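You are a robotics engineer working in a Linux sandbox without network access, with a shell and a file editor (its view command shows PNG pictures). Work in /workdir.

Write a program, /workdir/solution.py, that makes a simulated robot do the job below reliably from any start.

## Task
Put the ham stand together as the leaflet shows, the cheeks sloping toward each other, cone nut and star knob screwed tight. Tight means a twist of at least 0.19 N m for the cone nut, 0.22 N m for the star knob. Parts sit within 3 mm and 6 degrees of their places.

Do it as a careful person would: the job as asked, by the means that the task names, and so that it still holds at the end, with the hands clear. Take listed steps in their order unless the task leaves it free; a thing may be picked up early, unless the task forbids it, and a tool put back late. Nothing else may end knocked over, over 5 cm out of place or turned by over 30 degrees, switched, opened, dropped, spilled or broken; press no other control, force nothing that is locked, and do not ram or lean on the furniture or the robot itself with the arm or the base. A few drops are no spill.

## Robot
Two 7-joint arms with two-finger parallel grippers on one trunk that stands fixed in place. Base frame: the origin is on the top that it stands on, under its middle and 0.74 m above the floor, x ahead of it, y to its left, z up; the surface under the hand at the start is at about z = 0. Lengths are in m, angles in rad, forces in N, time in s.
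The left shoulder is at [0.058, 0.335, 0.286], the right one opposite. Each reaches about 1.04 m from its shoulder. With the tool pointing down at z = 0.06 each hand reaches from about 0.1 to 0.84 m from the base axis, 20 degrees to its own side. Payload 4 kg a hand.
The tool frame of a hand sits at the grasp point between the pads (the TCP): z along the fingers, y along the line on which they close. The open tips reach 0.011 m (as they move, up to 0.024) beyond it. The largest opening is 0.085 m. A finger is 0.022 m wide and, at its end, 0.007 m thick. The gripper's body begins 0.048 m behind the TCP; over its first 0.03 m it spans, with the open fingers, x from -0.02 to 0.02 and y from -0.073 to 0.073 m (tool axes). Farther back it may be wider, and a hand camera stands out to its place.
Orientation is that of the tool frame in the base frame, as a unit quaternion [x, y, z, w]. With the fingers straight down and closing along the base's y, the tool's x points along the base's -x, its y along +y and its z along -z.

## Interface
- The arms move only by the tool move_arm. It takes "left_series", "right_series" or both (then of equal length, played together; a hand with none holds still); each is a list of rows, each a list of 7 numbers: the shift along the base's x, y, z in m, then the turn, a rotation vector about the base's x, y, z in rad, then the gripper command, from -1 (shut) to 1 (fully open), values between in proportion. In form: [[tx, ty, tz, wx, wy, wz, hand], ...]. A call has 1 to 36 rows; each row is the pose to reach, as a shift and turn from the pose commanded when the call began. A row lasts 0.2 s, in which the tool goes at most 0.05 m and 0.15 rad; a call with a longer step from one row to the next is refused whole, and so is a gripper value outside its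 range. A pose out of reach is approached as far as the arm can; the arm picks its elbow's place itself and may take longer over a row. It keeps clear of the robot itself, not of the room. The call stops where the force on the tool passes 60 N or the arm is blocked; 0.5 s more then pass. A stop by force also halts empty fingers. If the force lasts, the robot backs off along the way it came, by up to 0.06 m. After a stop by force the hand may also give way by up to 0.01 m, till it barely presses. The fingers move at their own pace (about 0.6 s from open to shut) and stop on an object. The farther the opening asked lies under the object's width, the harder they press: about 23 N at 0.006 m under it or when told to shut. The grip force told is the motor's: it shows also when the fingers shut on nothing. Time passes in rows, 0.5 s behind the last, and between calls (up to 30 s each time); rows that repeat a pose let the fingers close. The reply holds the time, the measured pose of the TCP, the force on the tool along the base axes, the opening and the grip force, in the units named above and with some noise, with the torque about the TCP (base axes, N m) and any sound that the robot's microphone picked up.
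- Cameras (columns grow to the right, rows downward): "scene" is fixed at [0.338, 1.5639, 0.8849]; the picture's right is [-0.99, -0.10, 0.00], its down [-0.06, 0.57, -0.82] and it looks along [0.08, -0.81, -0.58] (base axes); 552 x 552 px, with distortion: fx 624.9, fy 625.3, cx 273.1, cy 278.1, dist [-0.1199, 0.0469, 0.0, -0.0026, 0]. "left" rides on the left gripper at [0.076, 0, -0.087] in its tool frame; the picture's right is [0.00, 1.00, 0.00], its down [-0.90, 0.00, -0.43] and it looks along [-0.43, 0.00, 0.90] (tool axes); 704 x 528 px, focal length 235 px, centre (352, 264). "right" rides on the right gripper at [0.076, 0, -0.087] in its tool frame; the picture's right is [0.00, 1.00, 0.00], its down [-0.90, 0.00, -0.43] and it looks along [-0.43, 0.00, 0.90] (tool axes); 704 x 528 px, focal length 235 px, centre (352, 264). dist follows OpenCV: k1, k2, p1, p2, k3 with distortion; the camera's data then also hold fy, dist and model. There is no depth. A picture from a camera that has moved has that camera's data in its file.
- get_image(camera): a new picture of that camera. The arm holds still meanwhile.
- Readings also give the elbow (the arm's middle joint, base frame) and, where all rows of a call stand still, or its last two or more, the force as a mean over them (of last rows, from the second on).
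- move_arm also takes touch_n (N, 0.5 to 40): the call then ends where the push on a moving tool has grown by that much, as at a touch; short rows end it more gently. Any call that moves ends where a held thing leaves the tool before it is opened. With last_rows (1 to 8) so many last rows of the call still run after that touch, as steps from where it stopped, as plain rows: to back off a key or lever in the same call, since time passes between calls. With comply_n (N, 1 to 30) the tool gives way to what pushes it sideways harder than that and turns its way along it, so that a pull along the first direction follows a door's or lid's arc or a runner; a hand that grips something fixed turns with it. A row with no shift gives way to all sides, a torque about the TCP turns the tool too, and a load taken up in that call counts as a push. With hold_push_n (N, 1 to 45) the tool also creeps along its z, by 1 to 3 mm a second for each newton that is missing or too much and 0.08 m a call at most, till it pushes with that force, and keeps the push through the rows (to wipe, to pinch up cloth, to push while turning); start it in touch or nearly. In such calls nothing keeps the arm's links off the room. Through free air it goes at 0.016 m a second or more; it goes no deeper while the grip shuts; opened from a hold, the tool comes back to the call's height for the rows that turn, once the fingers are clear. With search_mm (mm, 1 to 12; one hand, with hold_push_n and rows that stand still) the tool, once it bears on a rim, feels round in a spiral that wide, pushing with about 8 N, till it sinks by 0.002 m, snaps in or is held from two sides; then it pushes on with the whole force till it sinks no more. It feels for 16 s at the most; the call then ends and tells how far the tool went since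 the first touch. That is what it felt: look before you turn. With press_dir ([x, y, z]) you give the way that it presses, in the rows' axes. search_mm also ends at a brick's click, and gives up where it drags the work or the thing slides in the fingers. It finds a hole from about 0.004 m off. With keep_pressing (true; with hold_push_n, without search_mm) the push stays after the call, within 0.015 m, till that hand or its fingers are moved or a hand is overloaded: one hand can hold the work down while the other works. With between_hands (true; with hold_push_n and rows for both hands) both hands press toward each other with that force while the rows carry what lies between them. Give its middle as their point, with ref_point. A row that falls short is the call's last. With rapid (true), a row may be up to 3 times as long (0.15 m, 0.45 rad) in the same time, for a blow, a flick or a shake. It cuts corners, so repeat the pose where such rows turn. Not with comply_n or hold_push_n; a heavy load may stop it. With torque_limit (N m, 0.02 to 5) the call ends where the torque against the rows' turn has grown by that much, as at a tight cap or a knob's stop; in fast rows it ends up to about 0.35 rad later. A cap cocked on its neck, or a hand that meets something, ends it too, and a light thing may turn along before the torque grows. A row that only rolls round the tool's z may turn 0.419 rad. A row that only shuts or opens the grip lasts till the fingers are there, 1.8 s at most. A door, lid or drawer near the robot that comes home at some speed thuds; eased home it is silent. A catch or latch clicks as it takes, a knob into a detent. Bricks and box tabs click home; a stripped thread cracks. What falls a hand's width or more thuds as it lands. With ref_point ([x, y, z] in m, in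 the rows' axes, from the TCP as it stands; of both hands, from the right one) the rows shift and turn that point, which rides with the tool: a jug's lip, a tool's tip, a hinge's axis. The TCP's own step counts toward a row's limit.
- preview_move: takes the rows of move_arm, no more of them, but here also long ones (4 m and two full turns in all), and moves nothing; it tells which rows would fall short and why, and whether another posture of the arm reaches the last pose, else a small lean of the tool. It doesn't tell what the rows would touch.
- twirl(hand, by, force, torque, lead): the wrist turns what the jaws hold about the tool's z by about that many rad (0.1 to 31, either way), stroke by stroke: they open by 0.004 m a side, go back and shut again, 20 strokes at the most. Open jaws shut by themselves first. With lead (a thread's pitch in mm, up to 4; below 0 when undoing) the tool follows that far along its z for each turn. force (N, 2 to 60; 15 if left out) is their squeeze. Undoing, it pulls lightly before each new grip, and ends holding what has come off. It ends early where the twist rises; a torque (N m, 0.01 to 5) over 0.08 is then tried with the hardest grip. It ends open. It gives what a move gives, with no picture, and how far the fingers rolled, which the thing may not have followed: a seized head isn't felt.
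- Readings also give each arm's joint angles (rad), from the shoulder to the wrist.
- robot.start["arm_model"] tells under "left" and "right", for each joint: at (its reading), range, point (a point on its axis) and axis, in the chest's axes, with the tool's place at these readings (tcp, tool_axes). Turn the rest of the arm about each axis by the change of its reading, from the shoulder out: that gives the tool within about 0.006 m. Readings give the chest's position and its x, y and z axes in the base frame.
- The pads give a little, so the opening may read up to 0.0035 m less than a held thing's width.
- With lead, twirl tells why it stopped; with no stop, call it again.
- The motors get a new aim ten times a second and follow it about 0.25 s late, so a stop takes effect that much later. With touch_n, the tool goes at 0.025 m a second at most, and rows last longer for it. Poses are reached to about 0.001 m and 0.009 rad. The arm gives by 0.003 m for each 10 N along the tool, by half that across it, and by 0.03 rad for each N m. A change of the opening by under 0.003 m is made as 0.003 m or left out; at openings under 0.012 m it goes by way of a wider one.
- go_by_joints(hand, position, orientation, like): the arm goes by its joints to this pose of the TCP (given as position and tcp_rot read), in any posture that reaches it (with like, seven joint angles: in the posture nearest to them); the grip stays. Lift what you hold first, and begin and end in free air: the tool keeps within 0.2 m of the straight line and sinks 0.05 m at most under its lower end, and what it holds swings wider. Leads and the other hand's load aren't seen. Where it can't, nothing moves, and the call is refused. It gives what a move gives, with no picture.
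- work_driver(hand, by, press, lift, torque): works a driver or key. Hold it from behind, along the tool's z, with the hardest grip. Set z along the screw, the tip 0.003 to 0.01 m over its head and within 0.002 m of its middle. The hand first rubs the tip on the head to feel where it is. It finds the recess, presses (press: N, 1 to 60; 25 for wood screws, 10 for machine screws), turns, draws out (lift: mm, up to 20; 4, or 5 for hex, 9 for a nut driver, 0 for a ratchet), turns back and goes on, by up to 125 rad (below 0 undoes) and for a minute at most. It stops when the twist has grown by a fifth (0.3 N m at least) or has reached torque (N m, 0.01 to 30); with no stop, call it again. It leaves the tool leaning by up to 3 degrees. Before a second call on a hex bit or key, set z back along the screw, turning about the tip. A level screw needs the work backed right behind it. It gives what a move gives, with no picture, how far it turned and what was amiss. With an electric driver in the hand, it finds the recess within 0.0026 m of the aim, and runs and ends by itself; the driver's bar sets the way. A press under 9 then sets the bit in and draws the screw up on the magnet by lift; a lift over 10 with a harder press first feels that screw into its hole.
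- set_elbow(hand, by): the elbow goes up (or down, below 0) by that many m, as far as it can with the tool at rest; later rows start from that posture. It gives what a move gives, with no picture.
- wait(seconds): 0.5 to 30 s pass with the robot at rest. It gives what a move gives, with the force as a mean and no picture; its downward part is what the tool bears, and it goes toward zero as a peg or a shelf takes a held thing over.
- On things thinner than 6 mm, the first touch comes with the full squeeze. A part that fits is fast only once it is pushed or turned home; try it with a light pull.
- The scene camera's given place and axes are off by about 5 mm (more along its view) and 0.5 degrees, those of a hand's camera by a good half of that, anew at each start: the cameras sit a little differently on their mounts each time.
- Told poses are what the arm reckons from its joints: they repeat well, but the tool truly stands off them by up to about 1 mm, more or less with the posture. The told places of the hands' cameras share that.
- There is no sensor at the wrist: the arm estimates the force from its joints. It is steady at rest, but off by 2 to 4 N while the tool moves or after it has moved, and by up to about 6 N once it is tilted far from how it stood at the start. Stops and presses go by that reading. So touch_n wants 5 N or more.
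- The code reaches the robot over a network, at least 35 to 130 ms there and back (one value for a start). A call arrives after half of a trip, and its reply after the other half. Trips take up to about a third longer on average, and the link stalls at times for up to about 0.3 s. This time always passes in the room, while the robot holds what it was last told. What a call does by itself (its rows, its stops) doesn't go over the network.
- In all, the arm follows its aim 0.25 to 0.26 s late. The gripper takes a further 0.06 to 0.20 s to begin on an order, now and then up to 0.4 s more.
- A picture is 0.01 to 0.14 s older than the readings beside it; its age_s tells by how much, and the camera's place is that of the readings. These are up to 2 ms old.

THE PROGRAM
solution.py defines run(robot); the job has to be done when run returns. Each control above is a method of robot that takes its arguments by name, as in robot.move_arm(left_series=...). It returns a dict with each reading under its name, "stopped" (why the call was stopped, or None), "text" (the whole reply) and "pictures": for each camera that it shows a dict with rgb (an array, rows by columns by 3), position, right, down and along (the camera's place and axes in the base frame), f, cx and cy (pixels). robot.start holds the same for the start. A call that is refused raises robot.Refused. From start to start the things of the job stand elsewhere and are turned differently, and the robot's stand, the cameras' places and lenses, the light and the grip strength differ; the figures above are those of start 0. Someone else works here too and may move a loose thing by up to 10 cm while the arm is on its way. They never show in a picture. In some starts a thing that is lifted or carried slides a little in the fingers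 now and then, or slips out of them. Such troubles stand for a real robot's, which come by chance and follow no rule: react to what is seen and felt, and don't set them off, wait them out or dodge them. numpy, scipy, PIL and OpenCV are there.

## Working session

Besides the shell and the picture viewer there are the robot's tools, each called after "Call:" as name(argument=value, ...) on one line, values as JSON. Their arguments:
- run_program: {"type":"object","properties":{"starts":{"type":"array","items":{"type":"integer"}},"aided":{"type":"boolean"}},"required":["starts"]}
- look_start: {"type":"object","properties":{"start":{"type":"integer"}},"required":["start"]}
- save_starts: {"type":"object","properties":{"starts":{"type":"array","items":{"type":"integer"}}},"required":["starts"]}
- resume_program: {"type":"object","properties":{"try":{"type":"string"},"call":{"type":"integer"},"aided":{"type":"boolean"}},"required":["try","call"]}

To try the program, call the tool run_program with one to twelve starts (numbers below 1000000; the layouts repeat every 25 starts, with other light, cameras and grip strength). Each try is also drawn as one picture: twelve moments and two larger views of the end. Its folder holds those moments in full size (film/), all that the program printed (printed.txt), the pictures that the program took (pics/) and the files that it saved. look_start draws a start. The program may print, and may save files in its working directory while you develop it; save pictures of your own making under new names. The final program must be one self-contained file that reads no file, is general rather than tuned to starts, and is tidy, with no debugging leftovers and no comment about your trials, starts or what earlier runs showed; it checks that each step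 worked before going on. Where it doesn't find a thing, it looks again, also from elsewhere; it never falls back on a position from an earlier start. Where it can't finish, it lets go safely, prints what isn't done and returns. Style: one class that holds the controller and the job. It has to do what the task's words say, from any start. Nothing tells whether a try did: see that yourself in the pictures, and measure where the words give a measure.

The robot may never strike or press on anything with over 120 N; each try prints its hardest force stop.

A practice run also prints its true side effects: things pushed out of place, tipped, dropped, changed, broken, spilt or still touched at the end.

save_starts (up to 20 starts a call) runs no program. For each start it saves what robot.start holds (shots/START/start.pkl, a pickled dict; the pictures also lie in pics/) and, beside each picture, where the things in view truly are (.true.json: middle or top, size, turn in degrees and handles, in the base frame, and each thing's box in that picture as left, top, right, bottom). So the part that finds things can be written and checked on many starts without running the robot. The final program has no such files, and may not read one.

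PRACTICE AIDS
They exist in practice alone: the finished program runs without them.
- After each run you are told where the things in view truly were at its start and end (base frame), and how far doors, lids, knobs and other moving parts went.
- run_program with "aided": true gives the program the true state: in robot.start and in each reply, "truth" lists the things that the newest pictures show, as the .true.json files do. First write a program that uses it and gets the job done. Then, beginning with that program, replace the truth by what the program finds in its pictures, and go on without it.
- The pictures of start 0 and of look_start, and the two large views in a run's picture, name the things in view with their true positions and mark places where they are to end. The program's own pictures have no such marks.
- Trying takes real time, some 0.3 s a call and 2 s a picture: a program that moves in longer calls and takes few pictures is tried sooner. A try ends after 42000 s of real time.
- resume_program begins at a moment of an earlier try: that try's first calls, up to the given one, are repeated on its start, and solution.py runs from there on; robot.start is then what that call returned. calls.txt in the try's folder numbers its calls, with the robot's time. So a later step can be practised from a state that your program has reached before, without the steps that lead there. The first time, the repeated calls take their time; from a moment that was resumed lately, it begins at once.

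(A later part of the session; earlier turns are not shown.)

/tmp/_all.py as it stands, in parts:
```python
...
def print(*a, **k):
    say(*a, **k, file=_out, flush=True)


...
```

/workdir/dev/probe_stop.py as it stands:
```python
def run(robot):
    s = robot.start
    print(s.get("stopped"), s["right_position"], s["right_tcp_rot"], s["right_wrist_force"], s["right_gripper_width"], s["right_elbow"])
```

View /workdir/v/a.png

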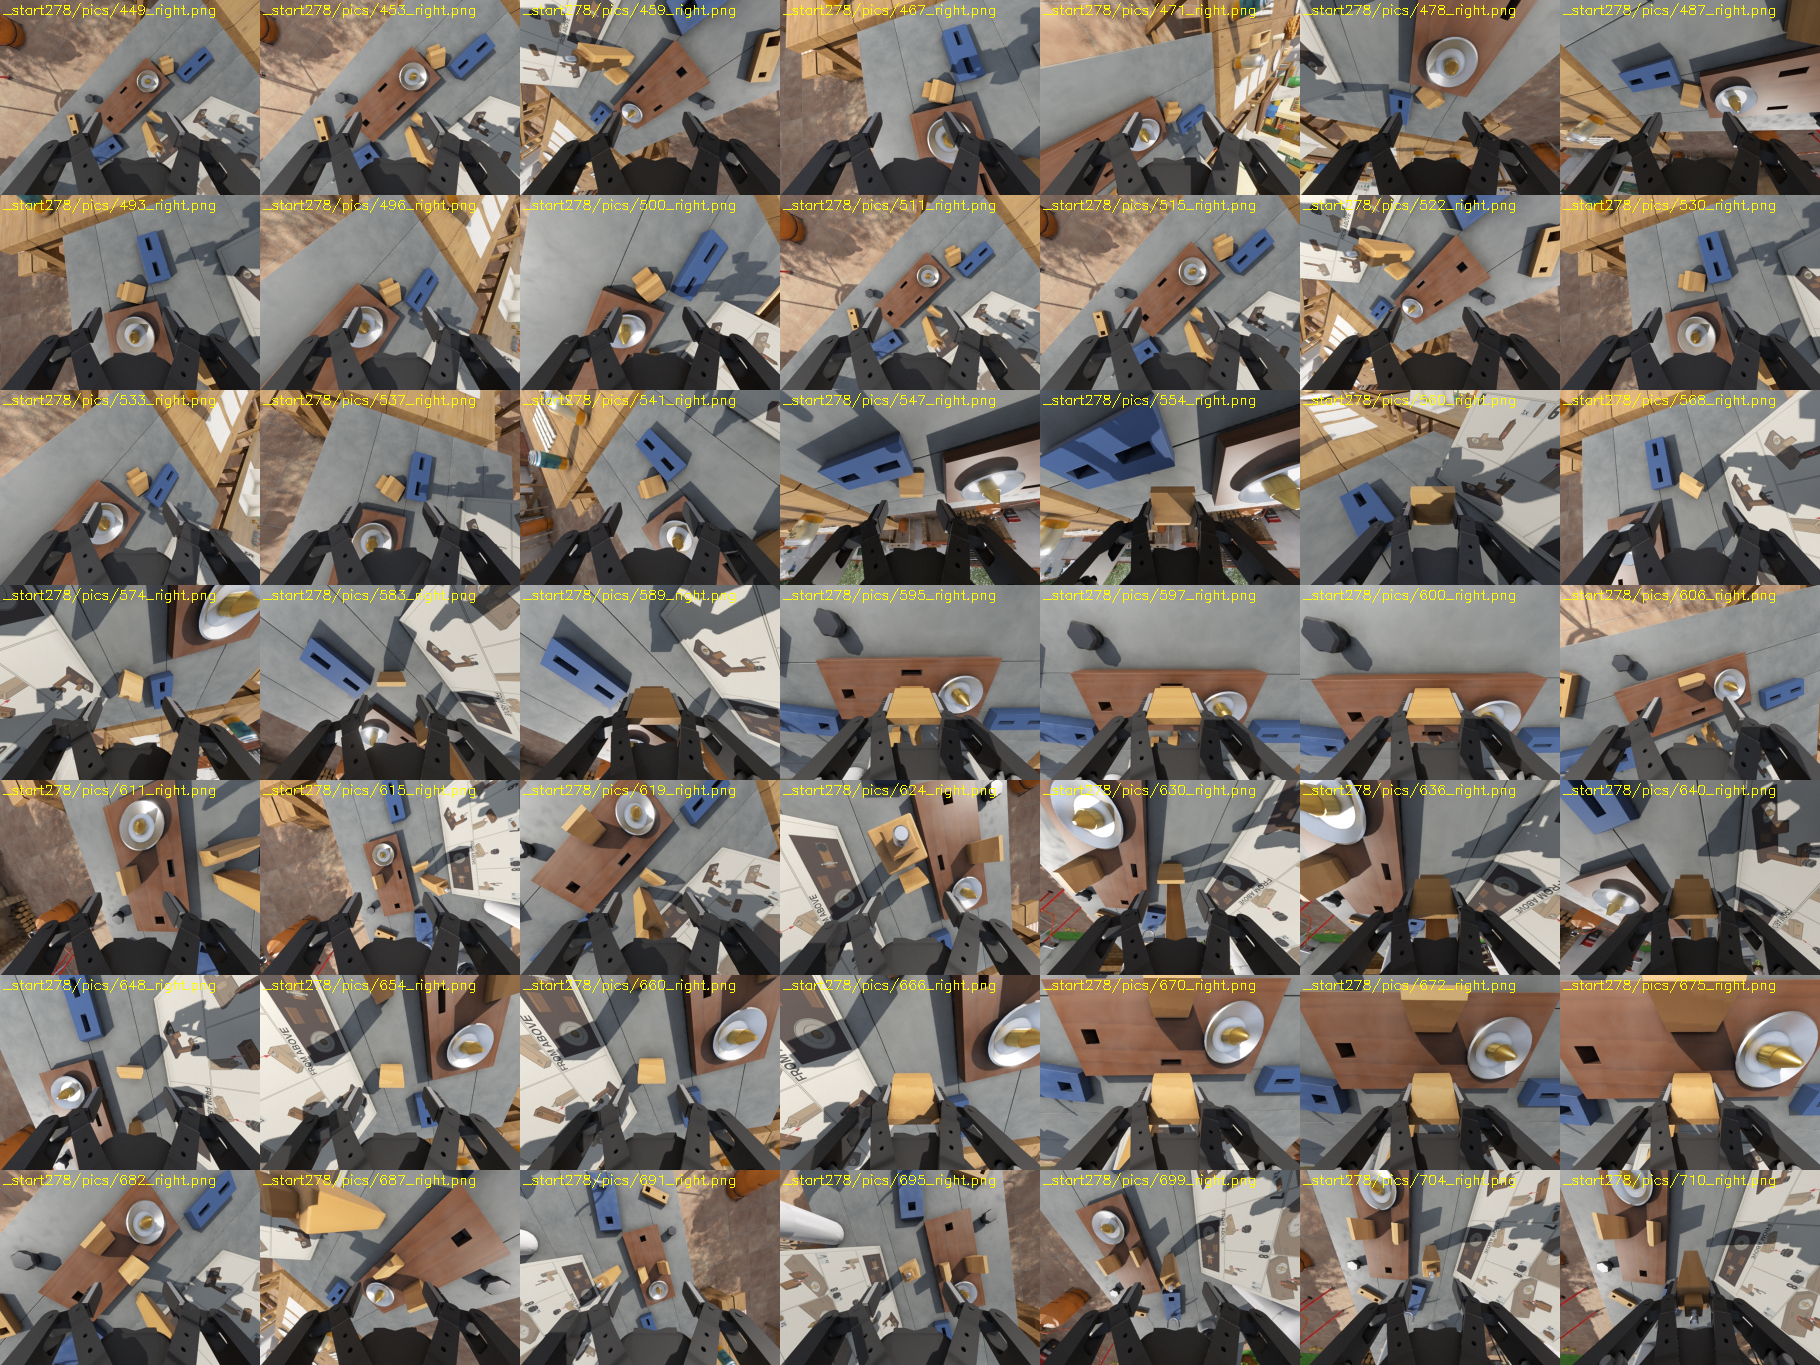

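```bash
cd /workdir && sed -n 446,460p runs/052_start278/calls.txt | tr '\n' ';'; cp dev/probe_stop.py solution.py
```

```text
446 1048.8 s move_arm;447 1049.8 s move_arm;448 1049.9 s get_image;449 1051.0 s move_arm;450 1052.4 s move_arm;451 1055.5 s move_arm;452 1056.6 s move_arm;453 1057.9 s move_arm;454 1059.3 s move_arm;455 1062.3 s move_arm;456 1064.3 s move_arm;457 1066.8 s move_arm;458 1067.8 s move_arm;459 1068.0 s get_image;460 1069.2 s move_arm;
```

Call:
resume_program(try="052_start278", call=459)

```text
start 278: the program ran to its end; ended at 1068 s after 0 calls; force stops 1, the hardest at 60 N; side effects: none; picture: runs/055_start278/film.png
truly, at the start (base frame, m): ham stand board middle [0.541, -0.192, 0.02], turned 136.0 degrees; stand post middle [0.404, -0.27, 0.1], turned 144.0 degrees; stand arm middle [0.409, 0.084, 0.009], turned -171.0 degrees; hoof rest middle [0.236, -0.006, 0.049], turned 124.0 degrees; side cheek middle [0.857, -0.311, 0.039], turned 169.0 degrees; side cheek middle [0.457, -0.299, 0.039], turned -127.0 degrees; steel dish middle [0.743, -0.341, 0.008], turned 52.0 degrees; cone nut middle [0.83, -0.458, 0.014], turned 104.0 degrees; star knob middle [0.54, -0.006, 0.014], turned -116.0 degrees; leaflet middle [0.33, -0.494, 0.133], turned 134.0 degrees; parts block middle [0.267, -0.052, 0.013], turned 124.0 degrees
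truly, at the end (base frame, m): ham stand board middle [0.54, -0.192, 0.02], turned 135.0 degrees; stand post middle [0.404, -0.27, 0.1], turned 144.0 degrees; stand arm middle [0.409, 0.084, 0.009], turned -171.0 degrees; hoof rest middle [0.236, -0.006, 0.049], turned 124.0 degrees; side cheek middle [0.703, -0.38, 0.016], turned 116.0 degrees; side cheek middle [0.457, -0.299, 0.039], turned -127.0 degrees; steel dish middle [0.615, -0.267, 0.036], turned 64.0 degrees; cone nut middle [0.615, -0.266, 0.051], turned -133.0 degrees; star knob middle [0.54, -0.006, 0.014], turned -116.0 degrees; cheek holder middle [0.686, -0.474, 0.013], turned 135.0 degrees; leaflet middle [0.33, -0.494, 0.133], turned 134.0 degrees; parts block middle [0.267, -0.052, 0.013], turned 124.0 degrees
None [0.5529, -0.1924, 0.3091] [0.989, 0.0, 0.147, -0.002] [-1.2, -0.2, -1.3] 0.0853 [0.1921, -0.3301, 0.6851]
```

```bash
cd /workdir && cp dev/solution_045.py solution.py && cmp solution.py dev/solution_045.py && echo restored
```

```text
restored
```

```bash
cd /workdir && cat > dev/probe_stop.py <<'EOF'
def run(robot):
    s = robot.start
    print(s.get("stopped"), s["right_position"], s["right_tcp_rot"], s["right_wrist_force"], s["right_gripper_width"], s["right_elbow"])
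    print(s.get("text", "")[:500])
EOF
cp dev/probe_stop.py solution.py
```

```text
(no output)
```

Call:
resume_program(try="052_start278", call=453)

```text
start 278: the program ran to its end; ended at 1058 s after 0 calls; force stops 1, the hardest at 60 N; side effects: none; picture: runs/056_start278/film.png
truly, at the start (base frame, m): ham stand board middle [0.541, -0.192, 0.02], turned 136.0 degrees; stand post middle [0.404, -0.27, 0.1], turned 144.0 degrees; stand arm middle [0.409, 0.084, 0.009], turned -171.0 degrees; hoof rest middle [0.236, -0.006, 0.049], turned 124.0 degrees; side cheek middle [0.857, -0.311, 0.039], turned 169.0 degrees; side cheek middle [0.457, -0.299, 0.039], turned -127.0 degrees; steel dish middle [0.743, -0.341, 0.008], turned 52.0 degrees; cone nut middle [0.83, -0.458, 0.014], turned 104.0 degrees; star knob middle [0.54, -0.006, 0.014], turned -116.0 degrees; leaflet middle [0.33, -0.494, 0.133], turned 134.0 degrees; parts block middle [0.267, -0.052, 0.013], turned 124.0 degrees
truly, at the end (base frame, m): ham stand board middle [0.54, -0.192, 0.02], turned 135.0 degrees; stand post middle [0.404, -0.27, 0.1], turned 144.0 degrees; stand arm middle [0.409, 0.084, 0.009], turned -171.0 degrees; hoof rest middle [0.236, -0.006, 0.049], turned 124.0 degrees; side cheek middle [0.703, -0.38, 0.016], turned 116.0 degrees; side cheek middle [0.457, -0.299, 0.039], turned -127.0 degrees; steel dish middle [0.615, -0.267, 0.036], turned 64.0 degrees; cone nut middle [0.615, -0.266, 0.051], turned -133.0 degrees; star knob middle [0.54, -0.006, 0.014], turned -116.0 degrees; cheek holder middle [0.686, -0.474, 0.013], turned 135.0 degrees; leaflet middle [0.33, -0.494, 0.133], turned 134.0 degrees
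stopped in row 4 (right hand): the held thing left the tool; the commanded pose is now the measured one [0.6811, -0.3494, 0.0591] [0.984, -0.128, 0.018, 0.124] [0.1, 1.5, -0.7] 0.0 [0.414, -0.3329, 0.5139]
clock: 1057.9
left_position: [0.1729, 0.7344, 0.42]
left_tcp_rot: [0.796, 0.605, -0.001, -0.001]
left_wrist_force: [0.3, 0.2, 0.8]
left_wrist_torque: [0.19, 0.05, 0.12]
left_gripper_width: 0.0853
left_grasp_force: 0.2
left_joint angles: [-1.159, 0.257, 0.201, 1.201, -0.047, 1.689, 0.047]
left_elbow: [0.098, 0.431, 0.693]
right_position: [0.6811, -0.3494, 0.0591]
right_tcp_rot: [0.984, -0.128, 0.018, 0.124]
right_wrist_force: [0.1, 1.5, -0.7]
right_wrist_torque: [-0.29, 0.15, -0.08]
right_gripper
```

```bash
cd /workdir && cp dev/solution_045.py solution.py && cmp solution.py dev/solution_045.py && echo restored
```

```text
restored
```

```bash
cd /workdir && sed -n 400,448p runs/052_start278/calls.txt | awk '{printf "%s:%s:%s ", $1,$2,substr($4,1,2)}'; sed -i '$d' dev/probe_stop.py; cp dev/probe_stop.py solution.py
```

```text
400:961.4:mo 401:963.0:mo 402:964.0:mo 403:964.1:ge 404:967.8:mo 405:971.4:mo 406:973.1:se 407:974.1:mo 408:974.2:ge 409:976.5:mo 410:980.0:mo 411:983.4:mo 412:984.6:se 413:987.8:mo 414:989.9:se 415:990.9:mo 416:991.0:ge 417:993.4:mo 418:995.7:mo 419:996.7:mo 420:996.8:ge 421:999.2:mo 422:1002.5:mo 423:1003.6:se 424:1006.8:mo 425:1008.3:se 426:1009.3:mo 427:1009.4:ge 428:1012.9:mo 429:1016.1:mo 430:1019.3:mo 431:1020.5:se 432:1023.5:mo 433:1024.7:se 434:1025.7:mo 435:1025.8:ge 436:1030.2:mo 437:1031.6:se 438:1034.3:mo 439:1036.7:mo 440:1037.7:mo 441:1037.8:ge 442:1040.7:mo 443:1041.7:mo 444:1041.8:ge 445:1046.7:mo 446:1048.8:mo 447:1049.8:mo 448:1049.9:ge 
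```

Call:
resume_program(try="052_start278", call=452)

```text
start 278: the program ran to its end; ended at 1057 s after 0 calls; force stops 1, the hardest at 60 N; side effects: none; picture: runs/057_start278/film.png
truly, at the start (base frame, m): ham stand board middle [0.541, -0.192, 0.02], turned 136.0 degrees; stand post middle [0.404, -0.27, 0.1], turned 144.0 degrees; stand arm middle [0.409, 0.084, 0.009], turned -171.0 degrees; hoof rest middle [0.236, -0.006, 0.049], turned 124.0 degrees; side cheek middle [0.857, -0.311, 0.039], turned 169.0 degrees; side cheek middle [0.457, -0.299, 0.039], turned -127.0 degrees; steel dish middle [0.743, -0.341, 0.008], turned 52.0 degrees; cone nut middle [0.83, -0.458, 0.014], turned 104.0 degrees; star knob middle [0.54, -0.006, 0.014], turned -116.0 degrees; leaflet middle [0.33, -0.494, 0.133], turned 134.0 degrees; parts block middle [0.267, -0.052, 0.013], turned 124.0 degrees
truly, at the end (base frame, m): ham stand board middle [0.54, -0.192, 0.02], turned 135.0 degrees; stand post middle [0.404, -0.27, 0.1], turned 144.0 degrees; stand arm middle [0.409, 0.084, 0.009], turned -171.0 degrees; hoof rest middle [0.236, -0.006, 0.049], turned 124.0 degrees; side cheek middle [0.694, -0.373, 0.016], turned 123.0 degrees; side cheek middle [0.457, -0.299, 0.039], turned -127.0 degrees; steel dish middle [0.615, -0.267, 0.036], turned 64.0 degrees; cone nut middle [0.615, -0.266, 0.051], turned -133.0 degrees; star knob middle [0.54, -0.006, 0.014], turned -116.0 degrees; cheek holder middle [0.686, -0.474, 0.013], turned 135.0 degrees; leaflet middle [0.33, -0.494, 0.133], turned 134.0 degrees
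stopped in row 2 (right hand): the force on the tool passed its limit at 60 N (the readings are from after the stop); the commanded pose is now the measured one [0.6829, -0.3468, 0.0432] [0.984, -0.128, 0.024, 0.122] [-1.9, 2.8, -0.5] 0.0369 [0.4171, -0.3321, 0.5081]
```

Call:
resume_program(try="052_start278", call=427)

```text
start 278: the program ran to its end; ended at 1010 s after 0 calls; force stops 0; side effects: none; picture: runs/058_start278/film.png
truly, at the start (base frame, m): ham stand board middle [0.541, -0.192, 0.02], turned 136.0 degrees; stand post middle [0.404, -0.27, 0.1], turned 144.0 degrees; stand arm middle [0.409, 0.084, 0.009], turned -171.0 degrees; hoof rest middle [0.236, -0.006, 0.049], turned 124.0 degrees; side cheek middle [0.857, -0.311, 0.039], turned 169.0 degrees; side cheek middle [0.457, -0.299, 0.039], turned -127.0 degrees; steel dish middle [0.743, -0.341, 0.008], turned 52.0 degrees; cone nut middle [0.83, -0.458, 0.014], turned 104.0 degrees; star knob middle [0.54, -0.006, 0.014], turned -116.0 degrees; leaflet middle [0.33, -0.494, 0.133], turned 134.0 degrees; parts block middle [0.267, -0.052, 0.013], turned 124.0 degrees
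truly, at the end (base frame, m): ham stand board middle [0.54, -0.192, 0.02], turned 135.0 degrees; stand post middle [0.404, -0.27, 0.1], turned 144.0 degrees; stand arm middle [0.409, 0.084, 0.009], turned -171.0 degrees; hoof rest middle [0.236, -0.006, 0.049], turned 124.0 degrees; side cheek middle [0.685, -0.352, 0.016], turned 109.0 degrees; side cheek middle [0.457, -0.299, 0.039], turned -127.0 degrees; steel dish middle [0.615, -0.267, 0.036], turned 64.0 degrees; cone nut middle [0.615, -0.266, 0.051], turned -133.0 degrees; star knob middle [0.54, -0.006, 0.014], turned -116.0 degrees; cheek holder middle [0.686, -0.474, 0.013], turned 135.0 degrees; leaflet middle [0.33, -0.494, 0.133], turned 134.0 degrees
None [0.6288, -0.3077, 0.1404] [0.256, 0.956, -0.074, 0.127] [-1.9, 3.1, -1.4] 0.0853 [0.3221, -0.3311, 0.6151]
```

```bash
cd /workdir && cp dev/solution_045.py solution.py && cmp solution.py dev/solution_045.py && echo restored
```

```text
restored
```

```bash
cd /workdir && cat runs/045_start*/printed.txt runs/052_start*/printed.txt | sed -E 's/^[a-z ]+: //; s/the (steel dish|cone nut|first cheek|second cheek|post|arm|star knob|hoof rest)/PART/' | sort | uniq -c | sort -rn; for d in runs/045_start* runs/052_start*; do cmp -s $d/solution.py solution.py && echo -n "= " || echo -n "DIFF "; done; echo
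```

```text
     24 The ham stand is put together.
     23 PART slipped out of the fingers; trying again
     10 PART doesn't go in; trying again
      4 the grip missed PART; trying again
      2 PART is not where it was seen; trying again
      1 there is no way to put PART there; trying again
      1 the fingers came off the part; trying again
      1 PART has slid down and hangs by a thinner part; trying again
      1 PART doesn't stay still in the fingers; trying again
= = = = = = = = = = = = = = = = = = = = = = = = 
```

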